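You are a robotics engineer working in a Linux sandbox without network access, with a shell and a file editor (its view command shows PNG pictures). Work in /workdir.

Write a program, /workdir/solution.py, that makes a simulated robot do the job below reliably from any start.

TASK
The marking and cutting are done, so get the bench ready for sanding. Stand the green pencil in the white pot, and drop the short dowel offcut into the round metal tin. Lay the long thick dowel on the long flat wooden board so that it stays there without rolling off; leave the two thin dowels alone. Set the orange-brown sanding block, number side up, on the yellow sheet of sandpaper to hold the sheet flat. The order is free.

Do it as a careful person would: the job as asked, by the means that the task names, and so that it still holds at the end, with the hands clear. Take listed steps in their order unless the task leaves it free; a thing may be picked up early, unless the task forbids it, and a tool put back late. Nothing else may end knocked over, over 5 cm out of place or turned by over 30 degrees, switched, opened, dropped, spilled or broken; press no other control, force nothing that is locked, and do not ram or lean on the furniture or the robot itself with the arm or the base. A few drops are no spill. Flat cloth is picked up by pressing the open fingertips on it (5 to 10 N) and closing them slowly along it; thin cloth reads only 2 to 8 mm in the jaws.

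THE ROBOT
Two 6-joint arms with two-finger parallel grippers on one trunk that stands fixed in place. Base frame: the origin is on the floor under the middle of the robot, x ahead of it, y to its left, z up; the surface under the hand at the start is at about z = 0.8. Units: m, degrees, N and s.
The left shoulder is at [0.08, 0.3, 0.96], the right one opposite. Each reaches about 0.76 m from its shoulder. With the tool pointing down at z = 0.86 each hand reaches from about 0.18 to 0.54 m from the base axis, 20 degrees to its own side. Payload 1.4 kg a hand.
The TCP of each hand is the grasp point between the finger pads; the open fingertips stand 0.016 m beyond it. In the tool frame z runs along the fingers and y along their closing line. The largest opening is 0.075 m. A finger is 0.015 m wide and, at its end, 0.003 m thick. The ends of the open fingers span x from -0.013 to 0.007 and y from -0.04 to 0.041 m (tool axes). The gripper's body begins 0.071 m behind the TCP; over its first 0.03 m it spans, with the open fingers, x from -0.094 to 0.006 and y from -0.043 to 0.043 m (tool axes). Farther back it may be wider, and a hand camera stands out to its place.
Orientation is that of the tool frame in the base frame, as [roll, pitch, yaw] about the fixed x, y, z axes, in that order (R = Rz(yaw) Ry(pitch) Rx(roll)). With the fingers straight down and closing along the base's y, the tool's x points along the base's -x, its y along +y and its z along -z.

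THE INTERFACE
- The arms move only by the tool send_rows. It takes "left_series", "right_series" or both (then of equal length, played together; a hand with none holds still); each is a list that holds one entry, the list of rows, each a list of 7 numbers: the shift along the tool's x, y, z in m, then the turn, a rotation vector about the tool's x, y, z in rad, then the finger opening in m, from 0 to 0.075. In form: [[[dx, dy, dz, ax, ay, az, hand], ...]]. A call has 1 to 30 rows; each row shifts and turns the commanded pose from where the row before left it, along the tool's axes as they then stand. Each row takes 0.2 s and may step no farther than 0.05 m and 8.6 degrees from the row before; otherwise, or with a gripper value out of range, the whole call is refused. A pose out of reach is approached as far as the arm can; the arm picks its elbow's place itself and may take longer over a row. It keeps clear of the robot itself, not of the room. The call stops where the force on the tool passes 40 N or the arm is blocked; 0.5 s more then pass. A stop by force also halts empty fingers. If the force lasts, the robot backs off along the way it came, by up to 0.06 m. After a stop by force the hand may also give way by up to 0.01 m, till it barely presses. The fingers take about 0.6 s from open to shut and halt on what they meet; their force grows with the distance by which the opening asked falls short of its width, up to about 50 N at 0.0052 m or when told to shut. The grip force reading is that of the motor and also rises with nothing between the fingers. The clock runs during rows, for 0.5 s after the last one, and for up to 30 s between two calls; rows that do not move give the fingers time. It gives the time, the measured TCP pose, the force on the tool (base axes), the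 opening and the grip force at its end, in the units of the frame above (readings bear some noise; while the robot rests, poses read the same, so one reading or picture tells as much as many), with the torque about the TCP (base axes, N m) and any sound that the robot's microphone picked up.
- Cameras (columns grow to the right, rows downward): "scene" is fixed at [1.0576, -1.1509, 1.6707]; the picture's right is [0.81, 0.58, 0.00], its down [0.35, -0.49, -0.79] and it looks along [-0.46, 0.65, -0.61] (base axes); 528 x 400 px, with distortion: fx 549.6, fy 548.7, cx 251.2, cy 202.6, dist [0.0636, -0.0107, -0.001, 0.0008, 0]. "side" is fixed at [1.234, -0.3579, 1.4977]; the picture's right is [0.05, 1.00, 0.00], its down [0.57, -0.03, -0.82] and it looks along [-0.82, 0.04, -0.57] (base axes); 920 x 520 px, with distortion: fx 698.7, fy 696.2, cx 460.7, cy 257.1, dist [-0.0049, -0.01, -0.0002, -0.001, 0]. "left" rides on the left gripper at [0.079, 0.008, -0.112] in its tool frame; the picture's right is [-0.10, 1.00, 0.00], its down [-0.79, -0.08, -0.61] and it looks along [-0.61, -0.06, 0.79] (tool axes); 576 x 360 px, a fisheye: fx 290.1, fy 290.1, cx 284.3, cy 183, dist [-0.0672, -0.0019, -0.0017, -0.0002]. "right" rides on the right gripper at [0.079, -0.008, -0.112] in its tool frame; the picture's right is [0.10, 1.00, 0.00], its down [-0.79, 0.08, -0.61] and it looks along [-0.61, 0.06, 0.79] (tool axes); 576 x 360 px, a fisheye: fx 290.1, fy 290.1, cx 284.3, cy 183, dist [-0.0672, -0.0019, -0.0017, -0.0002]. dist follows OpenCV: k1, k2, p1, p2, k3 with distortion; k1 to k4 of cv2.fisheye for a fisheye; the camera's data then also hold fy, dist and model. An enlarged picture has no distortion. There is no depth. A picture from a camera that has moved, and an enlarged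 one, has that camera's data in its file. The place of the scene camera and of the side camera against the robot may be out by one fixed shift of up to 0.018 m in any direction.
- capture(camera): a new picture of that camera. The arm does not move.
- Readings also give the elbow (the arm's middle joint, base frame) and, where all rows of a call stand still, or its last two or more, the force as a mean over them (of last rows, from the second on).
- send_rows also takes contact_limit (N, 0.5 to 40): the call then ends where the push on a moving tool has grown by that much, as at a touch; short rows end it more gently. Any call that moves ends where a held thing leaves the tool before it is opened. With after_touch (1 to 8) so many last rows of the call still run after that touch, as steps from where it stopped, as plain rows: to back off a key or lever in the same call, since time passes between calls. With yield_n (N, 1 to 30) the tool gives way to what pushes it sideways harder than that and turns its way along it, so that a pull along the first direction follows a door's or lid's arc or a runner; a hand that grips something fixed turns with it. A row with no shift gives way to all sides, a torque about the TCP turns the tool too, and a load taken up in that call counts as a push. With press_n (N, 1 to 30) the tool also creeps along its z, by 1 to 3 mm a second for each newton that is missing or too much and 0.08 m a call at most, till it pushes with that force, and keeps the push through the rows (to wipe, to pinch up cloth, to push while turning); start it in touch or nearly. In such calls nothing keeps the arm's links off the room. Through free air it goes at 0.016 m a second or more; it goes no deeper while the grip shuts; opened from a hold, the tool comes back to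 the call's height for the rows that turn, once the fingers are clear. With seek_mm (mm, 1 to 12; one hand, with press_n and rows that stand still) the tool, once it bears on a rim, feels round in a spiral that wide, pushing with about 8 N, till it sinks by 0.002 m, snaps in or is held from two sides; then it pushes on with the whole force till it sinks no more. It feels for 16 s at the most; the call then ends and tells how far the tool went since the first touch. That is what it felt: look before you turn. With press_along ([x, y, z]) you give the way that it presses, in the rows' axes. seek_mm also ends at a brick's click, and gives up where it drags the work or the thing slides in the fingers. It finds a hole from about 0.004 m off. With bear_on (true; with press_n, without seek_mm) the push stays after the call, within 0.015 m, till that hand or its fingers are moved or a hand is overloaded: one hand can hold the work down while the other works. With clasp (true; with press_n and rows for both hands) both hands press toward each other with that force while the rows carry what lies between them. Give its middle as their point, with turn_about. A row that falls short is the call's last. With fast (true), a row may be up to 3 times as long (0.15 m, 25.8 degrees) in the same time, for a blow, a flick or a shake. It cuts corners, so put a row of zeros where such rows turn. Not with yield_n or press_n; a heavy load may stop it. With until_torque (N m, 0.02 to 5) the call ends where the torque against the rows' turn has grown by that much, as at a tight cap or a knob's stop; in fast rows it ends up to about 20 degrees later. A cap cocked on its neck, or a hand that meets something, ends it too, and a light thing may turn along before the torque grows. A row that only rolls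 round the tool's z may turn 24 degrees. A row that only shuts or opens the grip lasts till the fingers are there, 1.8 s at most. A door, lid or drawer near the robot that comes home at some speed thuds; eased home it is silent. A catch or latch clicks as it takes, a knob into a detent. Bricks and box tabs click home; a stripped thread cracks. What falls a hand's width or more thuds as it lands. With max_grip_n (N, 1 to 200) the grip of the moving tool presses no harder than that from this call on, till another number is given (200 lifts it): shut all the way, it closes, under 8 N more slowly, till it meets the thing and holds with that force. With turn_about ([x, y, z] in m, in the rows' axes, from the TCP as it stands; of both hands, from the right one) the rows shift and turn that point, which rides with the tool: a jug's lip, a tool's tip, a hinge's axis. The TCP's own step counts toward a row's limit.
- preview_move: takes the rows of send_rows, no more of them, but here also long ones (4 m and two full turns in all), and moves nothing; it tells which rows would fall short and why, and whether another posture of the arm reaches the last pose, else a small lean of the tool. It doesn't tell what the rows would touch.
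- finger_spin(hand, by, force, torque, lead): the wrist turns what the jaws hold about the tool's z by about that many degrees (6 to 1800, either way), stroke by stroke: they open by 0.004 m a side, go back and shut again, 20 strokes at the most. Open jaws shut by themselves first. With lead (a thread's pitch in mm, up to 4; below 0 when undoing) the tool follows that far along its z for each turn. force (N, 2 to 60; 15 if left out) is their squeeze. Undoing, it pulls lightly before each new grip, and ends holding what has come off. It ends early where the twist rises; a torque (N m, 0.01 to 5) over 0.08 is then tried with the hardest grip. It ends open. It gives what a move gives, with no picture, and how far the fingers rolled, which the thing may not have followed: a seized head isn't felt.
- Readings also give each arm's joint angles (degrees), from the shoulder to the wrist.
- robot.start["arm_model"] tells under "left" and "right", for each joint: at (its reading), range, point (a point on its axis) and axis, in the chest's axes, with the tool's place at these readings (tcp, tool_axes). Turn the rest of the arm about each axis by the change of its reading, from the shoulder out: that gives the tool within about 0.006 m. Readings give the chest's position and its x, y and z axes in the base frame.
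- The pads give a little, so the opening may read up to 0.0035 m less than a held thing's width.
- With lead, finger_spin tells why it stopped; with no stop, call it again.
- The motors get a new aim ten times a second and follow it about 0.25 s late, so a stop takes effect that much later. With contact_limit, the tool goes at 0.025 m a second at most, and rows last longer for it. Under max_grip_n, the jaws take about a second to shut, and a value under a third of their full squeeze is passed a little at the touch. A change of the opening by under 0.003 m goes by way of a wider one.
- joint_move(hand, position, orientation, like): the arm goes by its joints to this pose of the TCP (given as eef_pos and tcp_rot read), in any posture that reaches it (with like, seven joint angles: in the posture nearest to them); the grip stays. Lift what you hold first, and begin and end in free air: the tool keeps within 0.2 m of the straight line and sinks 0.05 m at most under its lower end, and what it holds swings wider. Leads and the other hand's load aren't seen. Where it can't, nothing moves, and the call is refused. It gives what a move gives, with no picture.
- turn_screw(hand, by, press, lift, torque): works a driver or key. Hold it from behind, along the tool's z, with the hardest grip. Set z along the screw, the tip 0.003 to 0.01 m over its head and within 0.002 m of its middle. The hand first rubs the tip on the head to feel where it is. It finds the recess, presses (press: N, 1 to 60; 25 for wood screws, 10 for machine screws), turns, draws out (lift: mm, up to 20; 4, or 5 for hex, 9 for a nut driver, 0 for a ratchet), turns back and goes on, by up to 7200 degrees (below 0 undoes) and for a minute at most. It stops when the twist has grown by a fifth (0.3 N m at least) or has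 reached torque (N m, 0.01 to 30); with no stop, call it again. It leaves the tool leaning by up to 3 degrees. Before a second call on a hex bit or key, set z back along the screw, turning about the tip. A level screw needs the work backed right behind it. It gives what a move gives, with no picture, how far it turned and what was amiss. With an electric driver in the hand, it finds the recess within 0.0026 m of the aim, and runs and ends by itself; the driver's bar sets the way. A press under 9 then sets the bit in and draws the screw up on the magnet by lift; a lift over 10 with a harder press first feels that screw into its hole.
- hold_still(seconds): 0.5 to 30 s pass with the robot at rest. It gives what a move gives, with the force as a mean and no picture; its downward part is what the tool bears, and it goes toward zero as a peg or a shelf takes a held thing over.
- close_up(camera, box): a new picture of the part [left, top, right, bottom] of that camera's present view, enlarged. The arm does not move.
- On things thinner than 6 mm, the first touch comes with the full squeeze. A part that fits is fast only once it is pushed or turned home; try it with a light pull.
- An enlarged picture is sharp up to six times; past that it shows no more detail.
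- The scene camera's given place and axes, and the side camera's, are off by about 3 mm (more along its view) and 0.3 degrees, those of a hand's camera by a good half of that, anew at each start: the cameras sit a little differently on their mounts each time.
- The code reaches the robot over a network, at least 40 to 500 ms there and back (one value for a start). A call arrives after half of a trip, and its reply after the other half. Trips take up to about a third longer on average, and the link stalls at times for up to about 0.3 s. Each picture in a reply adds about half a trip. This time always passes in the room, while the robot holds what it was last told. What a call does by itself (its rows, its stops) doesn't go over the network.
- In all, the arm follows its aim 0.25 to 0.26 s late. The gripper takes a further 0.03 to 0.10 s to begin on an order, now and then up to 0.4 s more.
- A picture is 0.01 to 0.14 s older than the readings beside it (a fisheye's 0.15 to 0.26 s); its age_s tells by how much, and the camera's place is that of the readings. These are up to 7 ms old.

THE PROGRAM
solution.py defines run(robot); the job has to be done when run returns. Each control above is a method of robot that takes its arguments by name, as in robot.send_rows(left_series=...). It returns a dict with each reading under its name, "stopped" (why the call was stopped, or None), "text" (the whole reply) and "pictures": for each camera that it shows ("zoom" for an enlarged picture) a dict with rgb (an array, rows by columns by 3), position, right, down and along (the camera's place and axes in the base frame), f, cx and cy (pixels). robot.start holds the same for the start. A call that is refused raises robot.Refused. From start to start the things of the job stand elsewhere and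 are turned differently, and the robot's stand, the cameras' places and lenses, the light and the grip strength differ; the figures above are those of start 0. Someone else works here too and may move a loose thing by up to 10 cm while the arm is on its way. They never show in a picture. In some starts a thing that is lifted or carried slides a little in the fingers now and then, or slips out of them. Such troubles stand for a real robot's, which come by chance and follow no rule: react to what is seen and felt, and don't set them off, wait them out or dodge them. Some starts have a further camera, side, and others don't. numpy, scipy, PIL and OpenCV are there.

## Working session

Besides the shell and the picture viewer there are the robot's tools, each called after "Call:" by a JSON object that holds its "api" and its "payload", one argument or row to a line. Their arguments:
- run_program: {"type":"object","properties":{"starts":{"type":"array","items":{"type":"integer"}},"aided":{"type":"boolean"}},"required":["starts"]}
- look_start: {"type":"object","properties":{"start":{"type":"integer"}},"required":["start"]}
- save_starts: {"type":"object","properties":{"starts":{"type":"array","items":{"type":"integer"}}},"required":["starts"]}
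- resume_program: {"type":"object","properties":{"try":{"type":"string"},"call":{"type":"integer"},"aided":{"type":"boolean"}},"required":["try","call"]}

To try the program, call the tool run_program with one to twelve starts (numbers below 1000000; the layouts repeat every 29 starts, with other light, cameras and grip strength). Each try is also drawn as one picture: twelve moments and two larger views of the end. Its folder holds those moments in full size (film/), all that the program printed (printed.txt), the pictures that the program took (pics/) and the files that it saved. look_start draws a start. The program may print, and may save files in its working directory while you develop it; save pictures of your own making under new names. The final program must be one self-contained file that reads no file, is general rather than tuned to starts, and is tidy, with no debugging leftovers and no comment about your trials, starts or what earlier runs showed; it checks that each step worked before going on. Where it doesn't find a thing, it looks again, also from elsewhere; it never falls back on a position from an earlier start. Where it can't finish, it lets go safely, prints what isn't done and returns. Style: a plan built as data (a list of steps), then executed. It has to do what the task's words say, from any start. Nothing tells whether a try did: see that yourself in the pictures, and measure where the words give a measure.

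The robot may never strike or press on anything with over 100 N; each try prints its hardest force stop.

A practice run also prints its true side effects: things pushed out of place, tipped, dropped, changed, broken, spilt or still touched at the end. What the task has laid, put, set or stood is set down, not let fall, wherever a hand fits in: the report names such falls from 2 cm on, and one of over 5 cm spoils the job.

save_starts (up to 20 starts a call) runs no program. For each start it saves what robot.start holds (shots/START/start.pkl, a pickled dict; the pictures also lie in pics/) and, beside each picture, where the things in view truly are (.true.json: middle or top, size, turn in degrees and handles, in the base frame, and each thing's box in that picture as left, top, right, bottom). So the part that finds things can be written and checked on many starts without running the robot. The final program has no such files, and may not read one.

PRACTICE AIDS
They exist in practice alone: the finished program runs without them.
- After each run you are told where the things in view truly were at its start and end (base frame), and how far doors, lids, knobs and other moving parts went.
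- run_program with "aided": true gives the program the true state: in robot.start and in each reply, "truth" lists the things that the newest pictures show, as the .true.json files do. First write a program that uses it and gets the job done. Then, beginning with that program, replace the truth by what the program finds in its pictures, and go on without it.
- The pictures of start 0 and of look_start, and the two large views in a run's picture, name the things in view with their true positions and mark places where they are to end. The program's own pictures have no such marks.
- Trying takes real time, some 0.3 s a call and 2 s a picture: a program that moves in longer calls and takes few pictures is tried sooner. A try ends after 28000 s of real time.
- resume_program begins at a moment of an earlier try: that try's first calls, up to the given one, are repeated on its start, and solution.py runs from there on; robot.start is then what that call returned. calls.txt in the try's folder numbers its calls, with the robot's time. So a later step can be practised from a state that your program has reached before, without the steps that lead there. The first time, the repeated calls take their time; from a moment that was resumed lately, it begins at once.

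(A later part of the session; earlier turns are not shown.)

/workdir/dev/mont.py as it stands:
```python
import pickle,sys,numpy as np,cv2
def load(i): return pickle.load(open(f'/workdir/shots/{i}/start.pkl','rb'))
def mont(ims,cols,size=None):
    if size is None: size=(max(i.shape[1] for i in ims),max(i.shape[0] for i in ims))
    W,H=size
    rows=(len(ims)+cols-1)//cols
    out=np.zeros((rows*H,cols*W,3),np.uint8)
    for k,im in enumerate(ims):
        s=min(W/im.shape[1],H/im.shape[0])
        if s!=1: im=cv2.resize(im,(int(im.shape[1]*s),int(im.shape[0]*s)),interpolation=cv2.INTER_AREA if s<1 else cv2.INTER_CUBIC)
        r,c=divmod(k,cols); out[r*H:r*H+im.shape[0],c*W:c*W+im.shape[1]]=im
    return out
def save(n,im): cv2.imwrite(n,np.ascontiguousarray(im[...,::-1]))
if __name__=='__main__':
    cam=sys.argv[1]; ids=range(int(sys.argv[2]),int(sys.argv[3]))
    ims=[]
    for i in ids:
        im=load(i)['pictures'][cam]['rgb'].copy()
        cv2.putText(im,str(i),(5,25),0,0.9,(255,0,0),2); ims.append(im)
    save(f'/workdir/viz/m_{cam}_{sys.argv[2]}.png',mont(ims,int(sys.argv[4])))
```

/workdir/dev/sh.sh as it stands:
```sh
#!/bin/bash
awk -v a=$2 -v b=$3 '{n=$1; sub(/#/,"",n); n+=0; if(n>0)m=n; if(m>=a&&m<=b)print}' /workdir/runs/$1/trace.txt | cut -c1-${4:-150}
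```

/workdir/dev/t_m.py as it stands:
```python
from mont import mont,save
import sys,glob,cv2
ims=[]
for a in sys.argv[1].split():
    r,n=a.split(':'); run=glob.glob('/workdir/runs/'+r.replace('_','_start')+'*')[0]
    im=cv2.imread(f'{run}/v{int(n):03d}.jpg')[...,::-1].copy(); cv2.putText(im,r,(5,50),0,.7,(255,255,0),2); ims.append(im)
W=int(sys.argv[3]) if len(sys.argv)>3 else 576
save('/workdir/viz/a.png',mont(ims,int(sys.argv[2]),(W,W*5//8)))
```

Call:
{"api": "run_program", "payload": {
  "starts": [243,244,245,246,247,248,249,250],
  "aided": true
}}

```text
start 243: the program ran to its end; ended at 1211 s after 670 calls; force stops 0; side effects: none; picture: runs/026_start243/film.png
truly, at the start (base frame, m): pencil middle [0.592, -0.512, 0.804], turned 3.0 degrees; pen pot middle [0.637, -0.647, 0.85], turned 115.0 degrees; dowel end middle [0.543, -0.434, 0.815], turned -131.0 degrees; scrap tin middle [0.648, -0.328, 0.835], turned 84.0 degrees; thick four-spot dowel middle [0.433, -0.406, 0.816], turned 91.0 degrees; backer board top top [0.331, -0.382, 0.838], turned 93.0 degrees; coarse sanding block middle [0.578, 0.034, 0.816], turned 52.0 degrees; sandpaper sheet middle [0.57, -0.16, 0.8], its own corners [[0.649, -0.204, 0.8], [0.629, -0.091, 0.8], [0.491, -0.115, 0.8], [0.511, -0.229, 0.8]], 100% lying open; tape measure middle [0.34, 0.27, 0.833], turned 110.0 degrees; sander switch middle [0.451, 0.457, 0.887], slid to 0.0 (shut 0.0, open 0.016); palm sander middle [0.415, 0.474, 0.867], turned 164.0 degrees; battery pack middle [0.339, 0.518, 0.885], turned 162.0 degrees; backer board middle [0.331, -0.382, 0.819], turned 93.0 degrees; fine sanding block middle [0.7, 0.28, 0.816], turned 82.0 degrees; cordless drill middle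 [0.399, -0.908, 0.936], turned -62.0 degrees; battery pack middle [0.398, -0.906, 0.823], turned -62.0 degrees
truly, at the end (base frame, m): pencil middle [0.592, -0.512, 0.804], turned 3.0 degrees; pen pot middle [0.637, -0.647, 0.85], turned 115.0 degrees; dowel end middle [0.663, -0.322, 0.819], turned -18.0 degrees; scrap tin middle [0.648, -0.328, 0.835], turned 84.0 degrees; thick four-spot dowel middle [0.331, -0.382, 0.854], turned 93.0 degrees; backer board top top [0.331, -0.382, 0.838], turned 93.0 degrees; coarse sanding block middle [0.568, -0.161, 0.816], turned 11.0 degrees; sandpaper sheet middle [0.57, -0.16, 0.8], its own corners [[0.649, -0.205, 0.8], [0.629, -0.091, 0.8], [0.491, -0.115, 0.801], [0.511, -0.229, 0.8]], 100% lying open; tape measure middle [0.34, 0.27, 0.833], turned 110.0 degrees; backer board middle [0.331, -0.382, 0.819], turned 93.0 degrees; sander switch middle [0.451, 0.457, 0.887], slid to 0.0 (shut 0.0, open 0.016); battery pack middle [0.339, 0.518, 0.885], turned 162.0 degrees; palm sander middle [0.415, 0.474, 0.867], turned 164.0 degrees
truly, parts that move: sander switch slides from 0 (shut) to 16 (open) mm: 0 at the start, 0 to 0 on the way, 0 at the end; drill direction switch slides from -6 (shut) to 6 (open) mm: 6 at the start, 6 to 6 on the way, 6 at the end
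264 backed off pencil
270 amiss {'pencil'}
275 backed off pencil
281 amiss {'pencil'}
286 backed off pencil
292 amiss {'pencil'}
297 backed off pencil
While trying to stand the pencil in the pot: the hand does not get over the pencil
297 check pencil_is_in_pot False in 0 calls
307 check pencil_is_in_pot False in 0 calls
314 amiss {'pencil'}
319 backed off pencil
325 amiss {'pencil'}
330 backed off pencil
336 amiss {'pencil'}
341 backed off pencil
347 amiss {'pencil'}
352 backed off pencil
358 amiss {'pencil'}
363 backed off pencil
While trying to stand the pencil in the pot: the hand does not get over the pencil
363 check pencil_is_in_pot False in 0 calls
370 amiss {'pencil'}
375 backed off pencil
381 amiss {'pencil'}
386 backed off pencil
392 amiss {'pencil'}
397 backed off pencil
403 amiss {'pencil'}
408 backed off pencil
414 amiss {'pencil'}
419 backed off pencil
While trying to stand the pencil in the pot: the hand does not get over the pencil
419 check pencil_is_in_pot False in 0 calls
426 amiss {'pencil'}
431 backed off pencil
437 amiss {'pencil'}
442 backed off pencil
448 amiss {'pencil'}
453 backed off pencil
459 amiss {'pencil'}
464 backed off pencil
470 amiss {'pencil'}
475 backed off pencil
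While trying to stand the pencil in the pot: the hand does not get over the pencil
475 check pencil_is_in_pot False in 0 calls
490 check pencil_is_in_pot False in 0 calls
497 amiss {'pencil'}
502 backed off pencil
508 amiss {'pencil'}
513 backed off pencil
519 amiss {'pencil'}
524 backed off pencil
530 amiss {'pencil'}
535 backed off pencil
541 amiss {'pencil'}
546 backed off pencil
While trying to stand the pencil in the pot: the hand does not get over the pencil
546 check pencil_is_in_pot False in 0 calls
553 amiss {'pencil'}
558 backed off pencil
564 amiss {'pencil'}
569 backed off pencil
575 amiss {'pencil'}
580 backed off pencil
588 amiss {'pencil'}
593 backed off pencil
599 amiss {'pencil'}
604 backed off pencil
While trying to stand the pencil in the pot: the hand does not get over the pencil
604 check pencil_is_in_pot False in 0 calls
611 amiss {'pencil'}
616 backed off pencil
622 amiss {'pencil'}
627 backed off pencil
633 amiss {'pencil'}
638 backed off pencil
644 amiss {'pencil'}
649 backed off pencil
655 amiss {'pencil'}
660 backed off pencil
While trying to stand the pencil in the pot: the hand does not get over the pencil
660 check pencil_is_in_pot False in 0 calls
670 check pencil_is_in_pot False in 0 calls
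Not done: stand the pencil in the pot

start 244: the program ran to its end; ended at 420 s after 206 calls; force stops 0; side effects: none; picture: runs/026_start244/film.png
truly, at the start (base frame, m): pencil middle [0.461, -0.38, 0.804], turned -90.0 degrees; pen pot middle [0.519, -0.536, 0.85], turned 63.0 degrees; dowel end middle [0.619, -0.417, 0.815], turned 76.0 degrees; scrap tin middle [0.602, -0.314, 0.835], turned 65.0 degrees; thick four-spot dowel middle [0.395, -0.305, 0.816], turned -90.0 degrees; backer board top top [0.281, -0.382, 0.838], turned 93.0 degrees; coarse sanding block middle [0.569, 0.058, 0.816], turned -150.0 degrees; sandpaper sheet middle [0.52, -0.16, 0.8], its own corners [[0.599, -0.204, 0.8], [0.579, -0.091, 0.8], [0.441, -0.115, 0.8], [0.461, -0.229, 0.8]], 100% lying open; tape measure middle [0.29, 0.27, 0.833], turned 110.0 degrees; backer board middle [0.281, -0.382, 0.819], turned 93.0 degrees; sander switch middle [0.401, 0.457, 0.887], slid to 0.0 (shut 0.0, open 0.016); palm sander middle [0.365, 0.474, 0.867], turned 164.0 degrees; battery pack middle [0.289, 0.518, 0.885], turned 162.0 degrees; fine sanding block middle [0.65, 0.28, 0.816], turned 82.0 degrees; thin dowel middle [0.697, -0.29, 0.808], turned 90.0 degrees; thin dowel middle [0.736, -0.32, 0.808], turned 90.0 degrees
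truly, at the end (base frame, m): pencil middle [0.502, -0.53, 0.882], turned -16.0 degrees; pen pot middle [0.519, -0.536, 0.85], turned 63.0 degrees; dowel end middle [0.597, -0.311, 0.819], turned 33.0 degrees; scrap tin middle [0.602, -0.314, 0.835], turned 65.0 degrees; thick four-spot dowel middle [0.281, -0.382, 0.854], turned -87.0 degrees; backer board top top [0.281, -0.382, 0.838], turned 93.0 degrees; coarse sanding block middle [0.518, -0.16, 0.816], turned -170.0 degrees; sandpaper sheet middle [0.52, -0.16, 0.8], its own corners [[0.599, -0.205, 0.8], [0.579, -0.091, 0.8], [0.441, -0.115, 0.801], [0.461, -0.229, 0.8]], 100% lying open; tape measure middle [0.29, 0.27, 0.833], turned 110.0 degrees; sander switch middle [0.401, 0.457, 0.887], slid to 0.0 (shut 0.0, open 0.016); backer board middle [0.281, -0.382, 0.819], turned 93.0 degrees; palm sander middle [0.365, 0.474, 0.867], turned 164.0 degrees; fine sanding block middle [0.65, 0.28, 0.816], turned 82.0 degrees
truly, parts that move: sander switch slides from 0 (shut) to 16 (open) mm: 0 at the start, 0 to 0 on the way, 0 at the end; drill direction switch slides from -6 (shut) to 6 (open) mm: 6 at the start, 6 to 6 on the way, 6 at the end; drill speed switch slides from 0 (shut) to 14 (open) mm: 0 at the start, 0 to 0 on the way, 0 at the end
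#103 STOPPED stopped in row 6 (right hand): the held thing left the tool; the commanded pose is now the measured one
While trying to set the sanding block on the sandpaper: the block slipped out of the fingers
111 check block_lies_on_sheet False in 4 calls
154 amiss {'pencil'}
#159 JUMP scene pencil 96 
159 backed off pencil
The bench is ready for sanding.

start 245: the program ran to its end; ended at 358 s after 170 calls; force stops 0; side effects: none; picture: runs/026_start245/film.png
truly, at the start (base frame, m): pencil middle [0.625, -0.399, 0.804], turned 178.0 degrees; pen pot middle [0.557, -0.606, 0.85], turned 57.0 degrees; dowel end middle [0.601, -0.457, 0.815], turned 34.0 degrees; scrap tin middle [0.632, -0.298, 0.835], turned -98.0 degrees; thick four-spot dowel middle [0.45, -0.38, 0.816], turned 90.0 degrees; backer board top top [0.331, -0.382, 0.838], turned 93.0 degrees; coarse sanding block middle [0.566, 0.094, 0.816], turned 31.0 degrees; sandpaper sheet middle [0.57, -0.16, 0.8], its own corners [[0.649, -0.204, 0.8], [0.629, -0.091, 0.8], [0.491, -0.115, 0.8], [0.511, -0.229, 0.8]], 100% lying open; tape measure middle [0.34, 0.27, 0.833], turned 110.0 degrees; sander switch middle [0.451, 0.457, 0.887], slid to 0.0 (shut 0.0, open 0.016); palm sander middle [0.415, 0.474, 0.867], turned 164.0 degrees; battery pack middle [0.339, 0.518, 0.885], turned 162.0 degrees; backer board middle [0.331, -0.382, 0.819], turned 93.0 degrees; fine sanding block middle [0.7, 0.28, 0.816], turned 82.0 degrees; cordless drill middle [0.399, -0.908, 0.936], turned -62.0 degrees; battery pack middle [0.398, -0.906, 0.823], turned -62.0 degrees
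truly, at the end (base frame, m): pencil middle [0.54, -0.616, 0.884], turned -166.0 degrees; pen pot middle [0.557, -0.606, 0.85], turned 57.0 degrees; dowel end middle [0.658, -0.302, 0.82], turned 76.0 degrees; scrap tin middle [0.632, -0.298, 0.835], turned -98.0 degrees; thick four-spot dowel middle [0.332, -0.382, 0.854], turned 93.0 degrees; backer board top top [0.331, -0.382, 0.838], turned 93.0 degrees; coarse sanding block middle [0.569, -0.16, 0.816], turned 10.0 degrees; sandpaper sheet middle [0.57, -0.16, 0.8], its own corners [[0.649, -0.204, 0.8], [0.629, -0.091, 0.8], [0.491, -0.115, 0.801], [0.511, -0.229, 0.8]], 100% lying open; tape measure middle [0.34, 0.27, 0.833], turned 110.0 degrees; backer board middle [0.331, -0.382, 0.819], turned 93.0 degrees; sander switch middle [0.451, 0.457, 0.887], slid to 0.0 (shut 0.0, open 0.016); palm sander middle [0.415, 0.474, 0.867], turned 164.0 degrees
truly, parts that move: sander switch slides from 0 (shut) to 16 (open) mm: 0 at the start, 0 to 0 on the way, 0 at the end; drill direction switch slides from -6 (shut) to 6 (open) mm: 6 at the start, 6 to 6 on the way, 6 at the end; drill speed switch slides from 0 (shut) to 14 (open) mm: 0 at the start, 0 to 0 on the way, 0 at the end; drill trigger slides from 0 (shut) to 10 (open) mm: -0 at the start, -0 to -0 on the way, -0 at the end
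The bench is ready for sanding.

start 246: the program ran to its end; ended at 322 s after 172 calls; force stops 0; side effects: none; picture: runs/026_start246/film.png
truly, at the start (base frame, m): pencil middle [0.47, -0.36, 0.804], turned 90.0 degrees; pen pot middle [0.512, -0.566, 0.85], turned -136.0 degrees; dowel end middle [0.525, -0.43, 0.815], turned 0.0 degrees; scrap tin middle [0.567, -0.325, 0.835], turned 74.0 degrees; thick four-spot dowel middle [0.4, -0.33, 0.816], turned 90.0 degrees; backer board top top [0.281, -0.332, 0.838], turned 93.0 degrees; coarse sanding block middle [0.511, 0.041, 0.816], turned 148.0 degrees; sandpaper sheet middle [0.52, -0.11, 0.8], its own corners [[0.599, -0.154, 0.8], [0.579, -0.041, 0.8], [0.441, -0.065, 0.8], [0.461, -0.179, 0.8]], 100% lying open; tape measure middle [0.29, 0.32, 0.833], turned 110.0 degrees; sander switch middle [0.401, 0.507, 0.887], slid to 0.0 (shut 0.0, open 0.016); palm sander middle [0.365, 0.524, 0.867], turned 164.0 degrees; fine sanding block middle [0.65, 0.33, 0.816], turned 82.0 degrees; cordless drill middle [0.349, -0.858, 0.936], turned -62.0 degrees; battery pack middle [0.348, -0.856, 0.823], turned -62.0 degrees; drill direction switch middle [0.351, -0.85, 0.962], slid to 0.006 (shut -0.006, open 0.006); battery pack middle [0.289, 0.568, 0.885], turned 162.0 degrees
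truly, at the end (base frame, m): pencil middle [0.494, -0.563, 0.882], turned -10.0 degrees; pen pot middle [0.512, -0.566, 0.85], turned -136.0 degrees; dowel end middle [0.584, -0.305, 0.82], turned 139.0 degrees; scrap tin middle [0.567, -0.325, 0.835], turned 74.0 degrees; thick four-spot dowel middle [0.28, -0.332, 0.854], turned 93.0 degrees; backer board top top [0.281, -0.332, 0.838], turned 93.0 degrees; coarse sanding block middle [0.521, -0.094, 0.816], turned 176.0 degrees; sandpaper sheet middle [0.517, -0.108, 0.8], its own corners [[0.592, -0.159, 0.8], [0.582, -0.045, 0.8], [0.442, -0.057, 0.8], [0.453, -0.172, 0.8]], 100% lying open; tape measure middle [0.29, 0.32, 0.833], turned 110.0 degrees; backer board middle [0.281, -0.332, 0.819], turned 93.0 degrees; sander switch middle [0.401, 0.507, 0.887], slid to 0.0 (shut 0.0, open 0.016); palm sander middle [0.365, 0.524, 0.867], turned 164.0 degrees; battery pack middle [0.289, 0.568, 0.885], turned 162.0 degrees; fine sanding block middle [0.65, 0.33, 0.816], turned 82.0 degrees
truly, parts that move: sander switch slides from 0 (shut) to 16 (open) mm: 0 at the start, 0 to 0 on the way, 0 at the end; drill direction switch slides from -6 (shut) to 6 (open) mm: 6 at the start, 6 to 6 on the way, 6 at the end; drill speed switch slides from 0 (shut) to 14 (open) mm: 0 at the start, 0 to 0 on the way, 0 at the end; drill trigger slides from 0 (shut) to 10 (open) mm: -0 at the start, -0 to -0 on the way, -0 at the end; spare bar clamp release lever turns from 0 (shut) to 22 (open) degrees: -0 at the start, -0 to -0 on the way, -0 at the end
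#108 STOPPED stopped in row 13 (left hand): the held thing left the tool; the commanded pose is now the measured one
While trying to set the sanding block on the sandpaper: the block slipped out of the fingers
#114 JUMP scene block 23 
The bench is ready for sanding.

start 247: the program ran to its end; ended at 298 s after 169 calls; force stops 0; side effects: none; picture: runs/026_start247/film.png
truly, at the start (base frame, m): pencil middle [0.471, -0.375, 0.804], turned 91.0 degrees; pen pot middle [0.521, -0.658, 0.85], turned 30.0 degrees; dowel end middle [0.559, -0.448, 0.815], turned -34.0 degrees; scrap tin middle [0.546, -0.329, 0.835], turned 178.0 degrees; thick four-spot dowel middle [0.388, -0.297, 0.816], turned -88.0 degrees; backer board top top [0.281, -0.382, 0.838], turned 93.0 degrees; coarse sanding block middle [0.513, 0.043, 0.816], turned -11.0 degrees; sandpaper sheet middle [0.52, -0.16, 0.8], its own corners [[0.599, -0.204, 0.8], [0.579, -0.091, 0.8], [0.441, -0.115, 0.8], [0.461, -0.229, 0.8]], 100% lying open; tape measure middle [0.29, 0.27, 0.833], turned 110.0 degrees; sander switch middle [0.401, 0.457, 0.887], slid to 0.0 (shut 0.0, open 0.016); palm sander middle [0.365, 0.474, 0.867], turned 164.0 degrees; battery pack middle [0.289, 0.518, 0.885], turned 162.0 degrees; backer board middle [0.281, -0.382, 0.819], turned 93.0 degrees; fine sanding block middle [0.65, 0.28, 0.816], turned 82.0 degrees; cordless drill middle [0.349, -0.908, 0.936], turned -62.0 degrees; battery pack middle [0.348, -0.906, 0.823], turned -62.0 degrees
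truly, at the end (base frame, m): pencil middle [0.515, -0.641, 0.882], turned -61.0 degrees; pen pot middle [0.521, -0.658, 0.85], turned 30.0 degrees; dowel end middle [0.552, -0.327, 0.819], turned 42.0 degrees; scrap tin middle [0.546, -0.329, 0.835], turned 178.0 degrees; thick four-spot dowel middle [0.283, -0.384, 0.854], turned -87.0 degrees; backer board top top [0.281, -0.382, 0.838], turned 93.0 degrees; coarse sanding block middle [0.517, -0.161, 0.816], turned 10.0 degrees; sandpaper sheet middle [0.52, -0.16, 0.8], its own corners [[0.599, -0.204, 0.8], [0.579, -0.091, 0.8], [0.441, -0.115, 0.801], [0.461, -0.229, 0.8]], 100% lying open; tape measure middle [0.29, 0.27, 0.833], turned 110.0 degrees; sander switch middle [0.401, 0.457, 0.887], slid to 0.0 (shut 0.0, open 0.016); backer board middle [0.281, -0.382, 0.819], turned 93.0 degrees; palm sander middle [0.365, 0.474, 0.867], turned 164.0 degrees; fine sanding block middle [0.65, 0.28, 0.816], turned 82.0 degrees
truly, parts that move: sander switch slides from 0 (shut) to 16 (open) mm: 0 at the start, 0 to 0 on the way, 0 at the end; drill direction switch slides from -6 (shut) to 6 (open) mm: 6 at the start, 6 to 6 on the way, 6 at the end; drill speed switch slides from 0 (shut) to 14 (open) mm: 0 at the start, 0 to 0 on the way, 0 at the end; drill trigger slides from 0 (shut) to 10 (open) mm: -0 at the start, -0 to -0 on the way, -0 at the end; spare bar clamp release lever turns from 0 (shut) to 22 (open) degrees: -0 at the start, -0 to -0 on the way, -0 at the end
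The bench is ready for sanding.

start 248: the program ran to its end; ended at 403 s after 217 calls; force stops 0; side effects: none; picture: runs/026_start248/film.png
truly, at the start (base frame, m): pencil middle [0.512, -0.416, 0.804], turned -106.0 degrees; pen pot middle [0.622, -0.64, 0.85], turned -112.0 degrees; dowel end middle [0.683, -0.431, 0.815], turned 58.0 degrees; scrap tin middle [0.635, -0.307, 0.835], turned -127.0 degrees; thick four-spot dowel middle [0.45, -0.38, 0.816], turned 90.0 degrees; backer board top top [0.331, -0.382, 0.838], turned 93.0 degrees; coarse sanding block middle [0.488, 0.088, 0.816], turned -6.0 degrees; sandpaper sheet middle [0.57, -0.16, 0.8], its own corners [[0.649, -0.204, 0.8], [0.629, -0.091, 0.8], [0.491, -0.115, 0.8], [0.511, -0.229, 0.8]], 100% lying open; tape measure middle [0.34, 0.27, 0.833], turned 110.0 degrees; sander switch middle [0.451, 0.457, 0.887], slid to 0.0 (shut 0.0, open 0.016); palm sander middle [0.415, 0.474, 0.867], turned 164.0 degrees; battery pack middle [0.339, 0.518, 0.885], turned 162.0 degrees; backer board middle [0.331, -0.382, 0.819], turned 93.0 degrees; fine sanding block middle [0.7, 0.28, 0.816], turned 82.0 degrees; cordless drill middle [0.399, -0.908, 0.936], turned -62.0 degrees; battery pack middle [0.398, -0.906, 0.823], turned -62.0 degrees
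truly, at the end (base frame, m): pencil middle [0.611, -0.625, 0.883], turned 128.0 degrees; pen pot middle [0.622, -0.64, 0.85], turned -111.0 degrees; dowel end middle [0.636, -0.306, 0.819], turned 17.0 degrees; scrap tin middle [0.635, -0.307, 0.835], turned -127.0 degrees; thick four-spot dowel middle [0.33, -0.382, 0.854], turned 93.0 degrees; backer board top top [0.331, -0.382, 0.838], turned 93.0 degrees; coarse sanding block middle [0.568, -0.161, 0.816], turned 10.0 degrees; sandpaper sheet middle [0.57, -0.16, 0.8], its own corners [[0.649, -0.205, 0.8], [0.629, -0.091, 0.8], [0.491, -0.116, 0.801], [0.511, -0.229, 0.8]], 100% lying open; tape measure middle [0.34, 0.27, 0.833], turned 110.0 degrees; backer board middle [0.331, -0.382, 0.819], turned 93.0 degrees; sander switch middle [0.451, 0.457, 0.887], slid to 0.0 (shut 0.0, open 0.016); battery pack middle [0.339, 0.518, 0.885], turned 162.0 degrees; palm sander middle [0.415, 0.474, 0.867], turned 164.0 degrees
truly, parts that move: sander switch slides from 0 (shut) to 16 (open) mm: 0 at the start, 0 to 0 on the way, 0 at the end; drill direction switch slides from -6 (shut) to 6 (open) mm: 6 at the start, 6 to 6 on the way, 6 at the end; spare bar clamp release lever turns from 0 (shut) to 22 (open) degrees: -0 at the start, -0 to -0 on the way, -0 at the end; drill speed switch slides from 0 (shut) to 14 (open) mm: 0 at the start, 0 to 0 on the way, 0 at the end; drill trigger slides from 0 (shut) to 10 (open) mm: -0 at the start, -0 to -0 on the way, -0 at the end
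While trying to stand the pencil in the pot: the pencil slipped out of the fingers
#146 STOPPED stopped in row 1 (right hand): the held thing left the tool; the commanded pose is now the measured one
While clearing the right hand: stopped in row 1 (right hand): the held thing left the tool; the commanded pose is now the measured one
167 check pencil_is_in_pot False in 17 calls
The bench is ready for sanding.

start 249: the program ran to its end; ended at 309 s after 177 calls; force stops 0; side effects: none; picture: runs/026_start249/film.png
truly, at the start (base frame, m): pencil middle [0.534, -0.419, 0.804], turned -176.0 degrees; pen pot middle [0.496, -0.589, 0.85], turned -26.0 degrees; dowel end middle [0.611, -0.523, 0.815], turned -107.0 degrees; scrap tin middle [0.528, -0.306, 0.835], turned -89.0 degrees; thick four-spot dowel middle [0.4, -0.33, 0.816], turned 90.0 degrees; backer board top top [0.281, -0.332, 0.838], turned 93.0 degrees; coarse sanding block middle [0.558, 0.153, 0.816], turned 48.0 degrees; sandpaper sheet middle [0.52, -0.11, 0.8], its own corners [[0.599, -0.154, 0.8], [0.579, -0.041, 0.8], [0.441, -0.065, 0.8], [0.461, -0.179, 0.8]], 100% lying open; tape measure middle [0.29, 0.32, 0.833], turned 110.0 degrees; sander switch middle [0.401, 0.507, 0.887], slid to 0.0 (shut 0.0, open 0.016); palm sander middle [0.365, 0.524, 0.867], turned 164.0 degrees; fine sanding block middle [0.65, 0.33, 0.816], turned 82.0 degrees; cordless drill middle [0.349, -0.858, 0.936], turned -62.0 degrees; battery pack middle [0.348, -0.856, 0.823], turned -62.0 degrees; drill direction switch middle [0.351, -0.85, 0.962], slid to 0.006 (shut -0.006, open 0.006); battery pack middle [0.289, 0.568, 0.885], turned 162.0 degrees
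truly, at the end (base frame, m): pencil middle [0.5, -0.594, 0.895], turned 100.0 degrees; pen pot middle [0.496, -0.589, 0.85], turned -26.0 degrees; dowel end middle [0.527, -0.316, 0.819], turned -14.0 degrees; scrap tin middle [0.528, -0.306, 0.835], turned -89.0 degrees; thick four-spot dowel middle [0.281, -0.333, 0.854], turned 93.0 degrees; backer board top top [0.281, -0.332, 0.838], turned 93.0 degrees; coarse sanding block middle [0.517, -0.109, 0.816], turned -10.0 degrees; sandpaper sheet middle [0.52, -0.11, 0.8], its own corners [[0.599, -0.155, 0.8], [0.579, -0.041, 0.8], [0.441, -0.066, 0.8], [0.461, -0.179, 0.8]], 100% lying open; tape measure middle [0.29, 0.32, 0.833], turned 110.0 degrees; backer board middle [0.281, -0.332, 0.819], turned 93.0 degrees; palm sander middle [0.365, 0.524, 0.867], turned 164.0 degrees; fine sanding block middle [0.65, 0.33, 0.816], turned 82.0 degrees
truly, parts that move: sander switch slides from 0 (shut) to 16 (open) mm: 0 at the start, 0 to 0 on the way, 0 at the end; drill direction switch slides from -6 (shut) to 6 (open) mm: 6 at the start, 6 to 6 on the way, 6 at the end; drill trigger slides from 0 (shut) to 10 (open) mm: -0 at the start, -0 to -0 on the way, -0 at the end; spare bar clamp release lever turns from 0 (shut) to 22 (open) degrees: -0 at the start, -0 to -0 on the way, -0 at the end; spare bar clamp trigger turns from 0 (shut) to 24 (open) degrees: -0 at the start, -0 to -0 on the way, -0 at the end; spare bar clamp sliding jaw slides from 0 (shut) to 155 (open) mm: 35 at the start, 35 to 35 on the way, 35 at the end; drill speed switch slides from 0 (shut) to 14 (open) mm: 0 at the start, 0 to 0 on the way, 0 at the end; drill chuck turns from 0 (shut) to 360 (open) degrees: 0 at the start, 0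 to 0 on the way, 0 at the end
The bench is ready for sanding.

start 250: the program ran to its end; ended at 409 s after 213 calls; force stops 0; side effects: none; picture: runs/026_start250/film.png
truly, at the start (base frame, m): pencil middle [0.529, -0.322, 0.804], turned -75.0 degrees; pen pot middle [0.551, -0.697, 0.85], turned -72.0 degrees; dowel end middle [0.685, -0.574, 0.815], turned 121.0 degrees; scrap tin middle [0.64, -0.316, 0.835], turned -4.0 degrees; thick four-spot dowel middle [0.45, -0.38, 0.816], turned 90.0 degrees; backer board top top [0.331, -0.382, 0.838], turned 93.0 degrees; coarse sanding block middle [0.629, 0.075, 0.816], turned -107.0 degrees; sandpaper sheet middle [0.57, -0.16, 0.8], its own corners [[0.649, -0.204, 0.8], [0.629, -0.091, 0.8], [0.491, -0.115, 0.8], [0.511, -0.229, 0.8]], 100% lying open; tape measure middle [0.34, 0.27, 0.833], turned 110.0 degrees; backer board middle [0.331, -0.382, 0.819], turned 93.0 degrees; sander switch middle [0.451, 0.457, 0.887], slid to 0.0 (shut 0.0, open 0.016); palm sander middle [0.415, 0.474, 0.867], turned 164.0 degrees; battery pack middle [0.339, 0.518, 0.885], turned 162.0 degrees; fine sanding block middle [0.7, 0.28, 0.816], turned 82.0 degrees; thin dowel middle [0.747, -0.29, 0.808], turned 90.0 degrees; thin dowel middle [0.786, -0.32, 0.808], turned 90.0 degrees
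truly, at the end (base frame, m): pencil middle [0.549, -0.7, 0.895], turned -158.0 degrees; pen pot middle [0.551, -0.697, 0.85], turned -72.0 degrees; dowel end middle [0.616, -0.307, 0.82], turned 77.0 degrees; scrap tin middle [0.64, -0.316, 0.835], turned -4.0 degrees; thick four-spot dowel middle [0.331, -0.382, 0.854], turned 93.0 degrees; backer board top top [0.331, -0.382, 0.838], turned 93.0 degrees; coarse sanding block middle [0.567, -0.157, 0.816], turned -171.0 degrees; sandpaper sheet middle [0.568, -0.16, 0.8], its own corners [[0.647, -0.205, 0.8], [0.627, -0.091, 0.8], [0.489, -0.116, 0.801], [0.509, -0.229, 0.8]], 100% lying open; tape measure middle [0.34, 0.27, 0.833], turned 110.0 degrees; backer board middle [0.331, -0.382, 0.819], turned 93.0 degrees; sander switch middle [0.451, 0.457, 0.887], slid to 0.0 (shut 0.0, open 0.016); battery pack middle [0.339, 0.518, 0.885], turned 162.0 degrees; palm sander middle [0.415, 0.474, 0.867], turned 164.0 degrees
truly, parts that move: sander switch slides from 0 (shut) to 16 (open) mm: 0 at the start, 0 to 0 on the way, 0 at the end; spare bar clamp release lever turns from 0 (shut) to 22 (open) degrees: -0 at the start, -0 to -0 on the way, -0 at the end; spare bar clamp trigger turns from 0 (shut) to 24 (open) degrees: -0 at the start, -0 to -0 on the way, -0 at the end; spare bar clamp sliding jaw slides from 0 (shut) to 155 (open) mm: 35 at the start, 35 to 35 on the way, 35 at the end; drill speed switch slides from 0 (shut) to 14 (open) mm: 0 at the start, 0 to 0 on the way, 0 at the end; drill direction switch slides from -6 (shut) to 6 (open) mm: 6 at the start, 6 to 6 on the way, 6 at the end; drill trigger slides from 0 (shut) to 10 (open) mm: -0 at the start, -0 to -0 on the way, -0 at the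 end; drill chuck turns from 0 (shut) to 360 (open) degrees: 0 at the start, 0 to 0 on the way, 0 at the end
#67 JUMP right offcut 172 
70 backed off offcut
While trying to drop the offcut into the tin: the offcut cannot be gripped where it is
71 check offcut_is_in_tin False in 0 calls
#94 JUMP scene offcut 184 
The bench is ready for sanding.
```

```bash
cd /workdir/dev && export OPENBLAS_NUM_THREADS=1 && ./sh.sh 026_start243 118 142 170; echo; ./sh.sh 026_start250 56 96 150 | grep -v "travel\|jaws"; python3 t_m.py "026_243:268 026_243:269 026_243:270 026_243:274 026_250:63 026_250:67 026_250:68 026_250:94" 4 480
```

```text
#118 jaws 0 -> 63.5 grip 8.9 moved [ 0.1 -0.2 -0. ]
#119 jaws 70 -> 70.4 grip 0.1 moved [ 0.1 -0.1 -0. ]
#120 jaws 80 -> 75.0 grip 0.1 moved [0.5 0.1 0.8]
#122 t227 right 1.0s --6--669--- moved [] pencil[ 7.9  0.6 -0. ] block[-5.1  1.2  0. ] 
#123 travel right to [ 315.8 -302.7 1058.4] err [ 1.9  0.3 -1.6]
#124 find ['block', 'sheet']
#125 t234 scene 0.9s 999-99799-- moved [] pencil[ 7.9  0.6 -0. ] block[-4.9  1.  -0. ] 
#126 find ['block', 'sheet']
#127 t237 scene 1.0s 999-99799-- moved [] pencil[ 7.9  0.7 -0. ] 
#128 t237 scene 0.9s 999-99899-- moved [] pencil[ 7.9  0.7 -0. ] 
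#128 patch block 292
#128 check block_lies_on_sheet True in 5 calls
#128 find ['pencil', 'pot']
#129 t237 scene 0.9s 999-99899-- moved [] pencil[ 7.9  0.7 -0. ] 
#130 jaws 24 -> 23.9 grip 0.1 moved [-0.4  0.2  1.1]
#131 travel right to [ 533.  -515.6  935. ] err [ 1.   1.5 -0.5]
#132 t245 right 0.7s --8-48999-- moved [] pencil[ 8.   0.5 -0. ] 
#133 t245 scene 0.6s 999-9-899-- moved [] pencil[ 7.9  0.5 -0. ] 
#134 settle x1 to [ 533.  -515.8  855.4] err [-0.2 -0.9  1.4] first [-0.2 -0.9  1.4] lead [-2.9 -0.8 -6.7] F [0.4 0.8 2. ]
#135 t250 right 0.6s --7-66993-- moved [] pencil[ 8.   0.5 -0. ] {'pencil'}
#136 t250 scene 0.5s 999-99899-- moved [] pencil[ 8.   0.3 -0. ] 
136 amiss {'pencil'}
#139 travel right to [ 521.6 -515.7  935. ] err [ 1.3 -0.3 -0.7]
#140 travel right to [ 316.4 -302.2 1057.7] err [2.8 0.7 0.8]
#140 find ['pencil']
#141 t260 scene 0.8s 999-99889-- moved [] pencil[ 8.   0.5 -0. ] 
141 backed off pencil
#142 jaws 24 -> 23.9 grip 0.1 moved [-0.   0.  -0.1]

#58 t117 right 0.6s --9-7-----9 moved [] 
#60 settle x2 to [ 662.  -553.4  881.2] err [-0.4 -0.7 -0.8] first [ 3.  -1.2  3.1] lead [-1.9 -1.3 -7.5] F [-3.8  0.6  0.3]
#61 t122 right 1.3s --7-6-----7 moved [] 
#66 settle x5 to [ 668.2 -557.9  859.7] err [-0.1 -1.  -2.1] first [-2.7  1.7 -3.5] lead [ 1.1 -1.3 14.3] F [10.5 -4.3 -1.6]
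#67 JUMP right offcut 172 
#67 t129 right 1.3s --6-6-----6 moved ['offcut'] offcut[156.8 -77.8   0. ] 
70 backed off offcut
While trying to drop the offcut into the tin: the offcut cannot be gripped where it is
71 check offcut_is_in_tin False in 0 calls
#71 find ['offcut', 'tin']
#72 t140 scene 0.8s 999-89999-- moved [] offcut[156.9 -78.    0. ] 
#73 t140 scene 0.7s 999-89999-- moved [] offcut[156.9 -78.1   0. ] {'offcut'}
#76 t150 right 1.1s --9-9-----0 moved [] offcut[157.2 -78.    0. ] {'offcut'}
#80 t165 right 0.4s 999--9999-- moved [] offcut[156.3 -79.1   0. ] 
#83 t174 right 0.5s 999-97998-- moved [] offcut[157.1 -79.3   0. ] 
#85 t178 right 0.7s 999-99999-0 moved [] offcut[157.1 -79.    0. ] {'offcut'}
#87 t183 right 0.5s 998--9899-- moved [] offcut[157.3 -79.3   0. ] 
#90 t190 left 0.5s 999---999-- moved [] offcut[157.3 -79.2   0. ] 
#92 t193 left 0.4s 998---999-- moved [] offcut[157.3 -79.2   0. ] 
#94 JUMP scene offcut 184 
#94 t198 scene 0.9s 999-99999-9 moved ['offcut'] [ WARN:0@0.011] global loadsave.cpp:275 findDecoder imread_('/workdir/runs/026_start243/v268.jpg'): can't open/read file: check file path/integrity
Traceback (most recent call last):
  File "/workdir/dev/t_m.py", line 6, in <module>
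    im=cv2.imread(f'{run}/v{int(n):03d}.jpg')[...,::-1].copy(); cv2.putText(im,r,(5,50),0,.7,(255,255,0),2); ims.append(im)
       ~~~~~~~~~~~~~~~~~~~~~~~~~~~~~~~~~~~~~~^^^^^^^^^^
TypeError: 'NoneType' object is not subscriptable
```

View /workdir/viz/a.png

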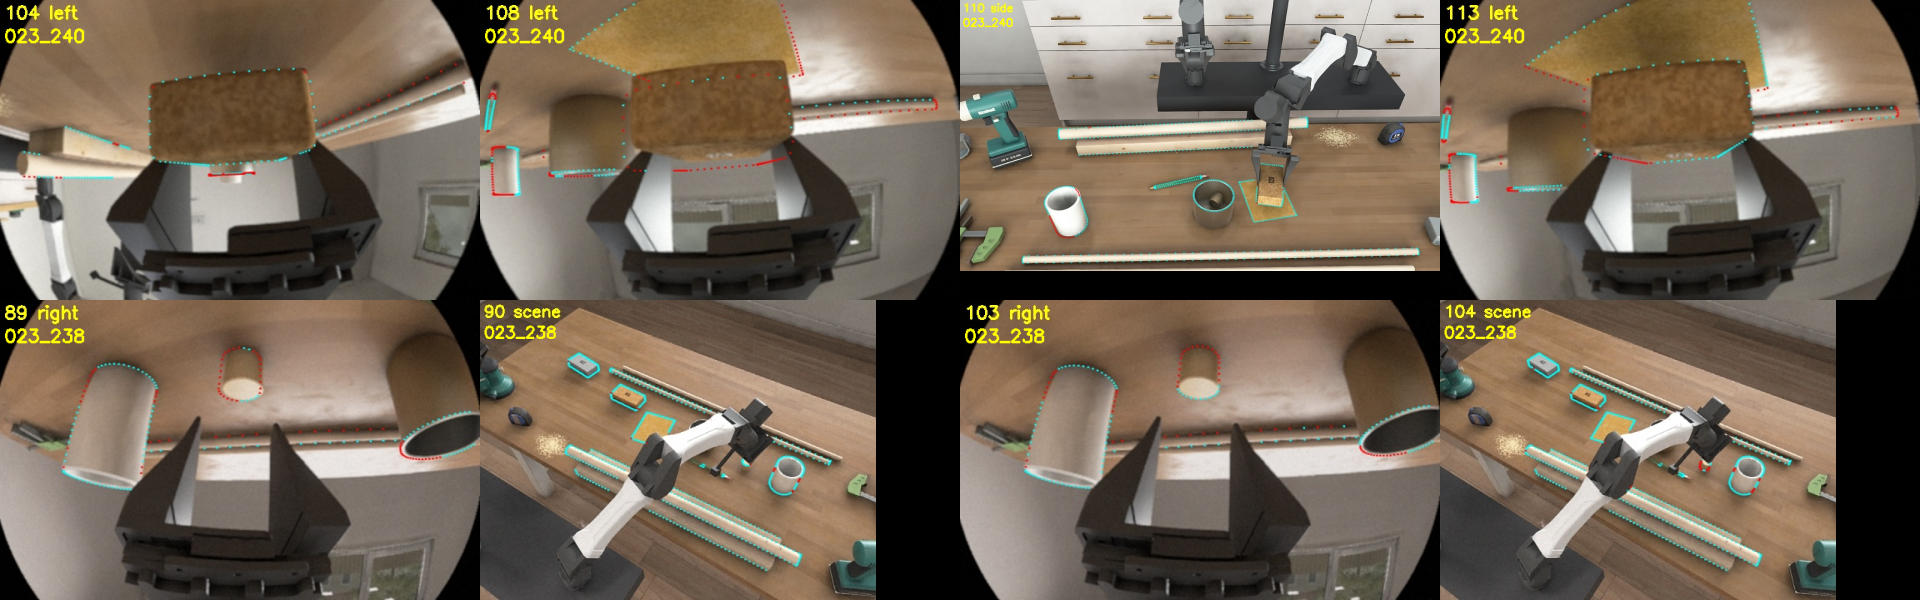

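```bash
cd /workdir/dev && export OPENBLAS_NUM_THREADS=1 && python3 t_m.py "026_243:132 026_243:135 026_243:136 026_250:58 026_250:61 026_250:67" 3 576; cat t_r.py; python3 t_r.py 026_start250 67 offcut; python3 t_r.py 026_start243 135 pencil
```

```text
from lib import *
run,c,name=sys.argv[1],int(sys.argv[2]),sys.argv[3]
w,v,pic,e,r=restore(run,c,False); print(e, w.astray)
_m=World.merit
def m(s,view,n,tm):
    o=_m(s,view,n,tm); P=s.pose(n)
    if n==name: print(n,P.p*1e3,round(heading(P.R[:,0])),'support %.2f merit %.2f share %.2f'%(*o,s.outline(view,n).share),'backing',s.backing(n,P))
    return o
World.merit=m
v=w.observe(e['camera'],pic,*e['args'])
uv,_=v.project(w.pose(name).p); x,y=uv.astype(int); R=int(sys.argv[4]) if len(sys.argv)>4 else 50
x=np.clip(x,R,v.rgb.shape[1]-R);y=np.clip(y,R,v.rgb.shape[0]-R)
crop=lambda a:cv2.resize(a[y-R:y+R,x-R:x+R],(450,450),interpolation=cv2.INTER_NEAREST)
g=lambda a:np.repeat((np.nan_to_num(a,nan=.3)*255).astype(np.uint8)[...,None],3,2)
cv2.imwrite('/workdir/viz/a.png',np.hstack([crop(v.rgb),crop(g(w.tone_map(v,name))),crop(g(v.tones['yellow'])),crop(show(w,v,1,False))])[...,::-1])
{'camera': 'right', 'args': (['offcut'],), 'call': 67} {'grey block', 'other thin dowel'}
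offcut [ 682.7 -569.4  815. ] 1 support 0.36 merit 0.29 share 0.55 backing 0.0
offcut [ 684.8 -570.6  815. ] 1 support 0.53 merit 0.44 share 0.55 backing 0.0
offcut [ 837.7 -647.1  815. ] 95 support 0.62 merit 1.20 share 0.79 backing 0.0
offcut [ 648.5 -496.5  815. ] -57 support 0.26 merit 0.78 share 1.00 backing 0.0
offcut [ 846.1 -572.3  815. ] 121 support 0.49 merit 1.01 share 0.92 backing 0.0
offcut [ 651.6 -454.1  815. ] 115 support 0.23 merit 0.62 share 0.82 backing 0.0
{'camera': 'right', 'args': (['pencil'],), 'call': 135} {'offcut', 'other thin dowel', 'grey block'}
pencil [ 602.5 -511.4  804. ] 4 support 0.40 merit 0.55 share 1.00 backing 0.0
pencil [ 604.8 -511.4  804. ] 4 support 0.42 merit 0.55 share 1.00 backing 0.0
pencil [ 563.4 -513.9  804. ] 4 support 0.37 merit 0.58 share 1.00 backing 0.0
pencil [ 563.4 -512.9  804. ] 3 support 0.36 merit 0.59 share 1.00 backing 0.0
pencil [ 601.6 -510.5  804. ] 4 support 0.34 merit 0.52 share 1.00 backing 0.0
```

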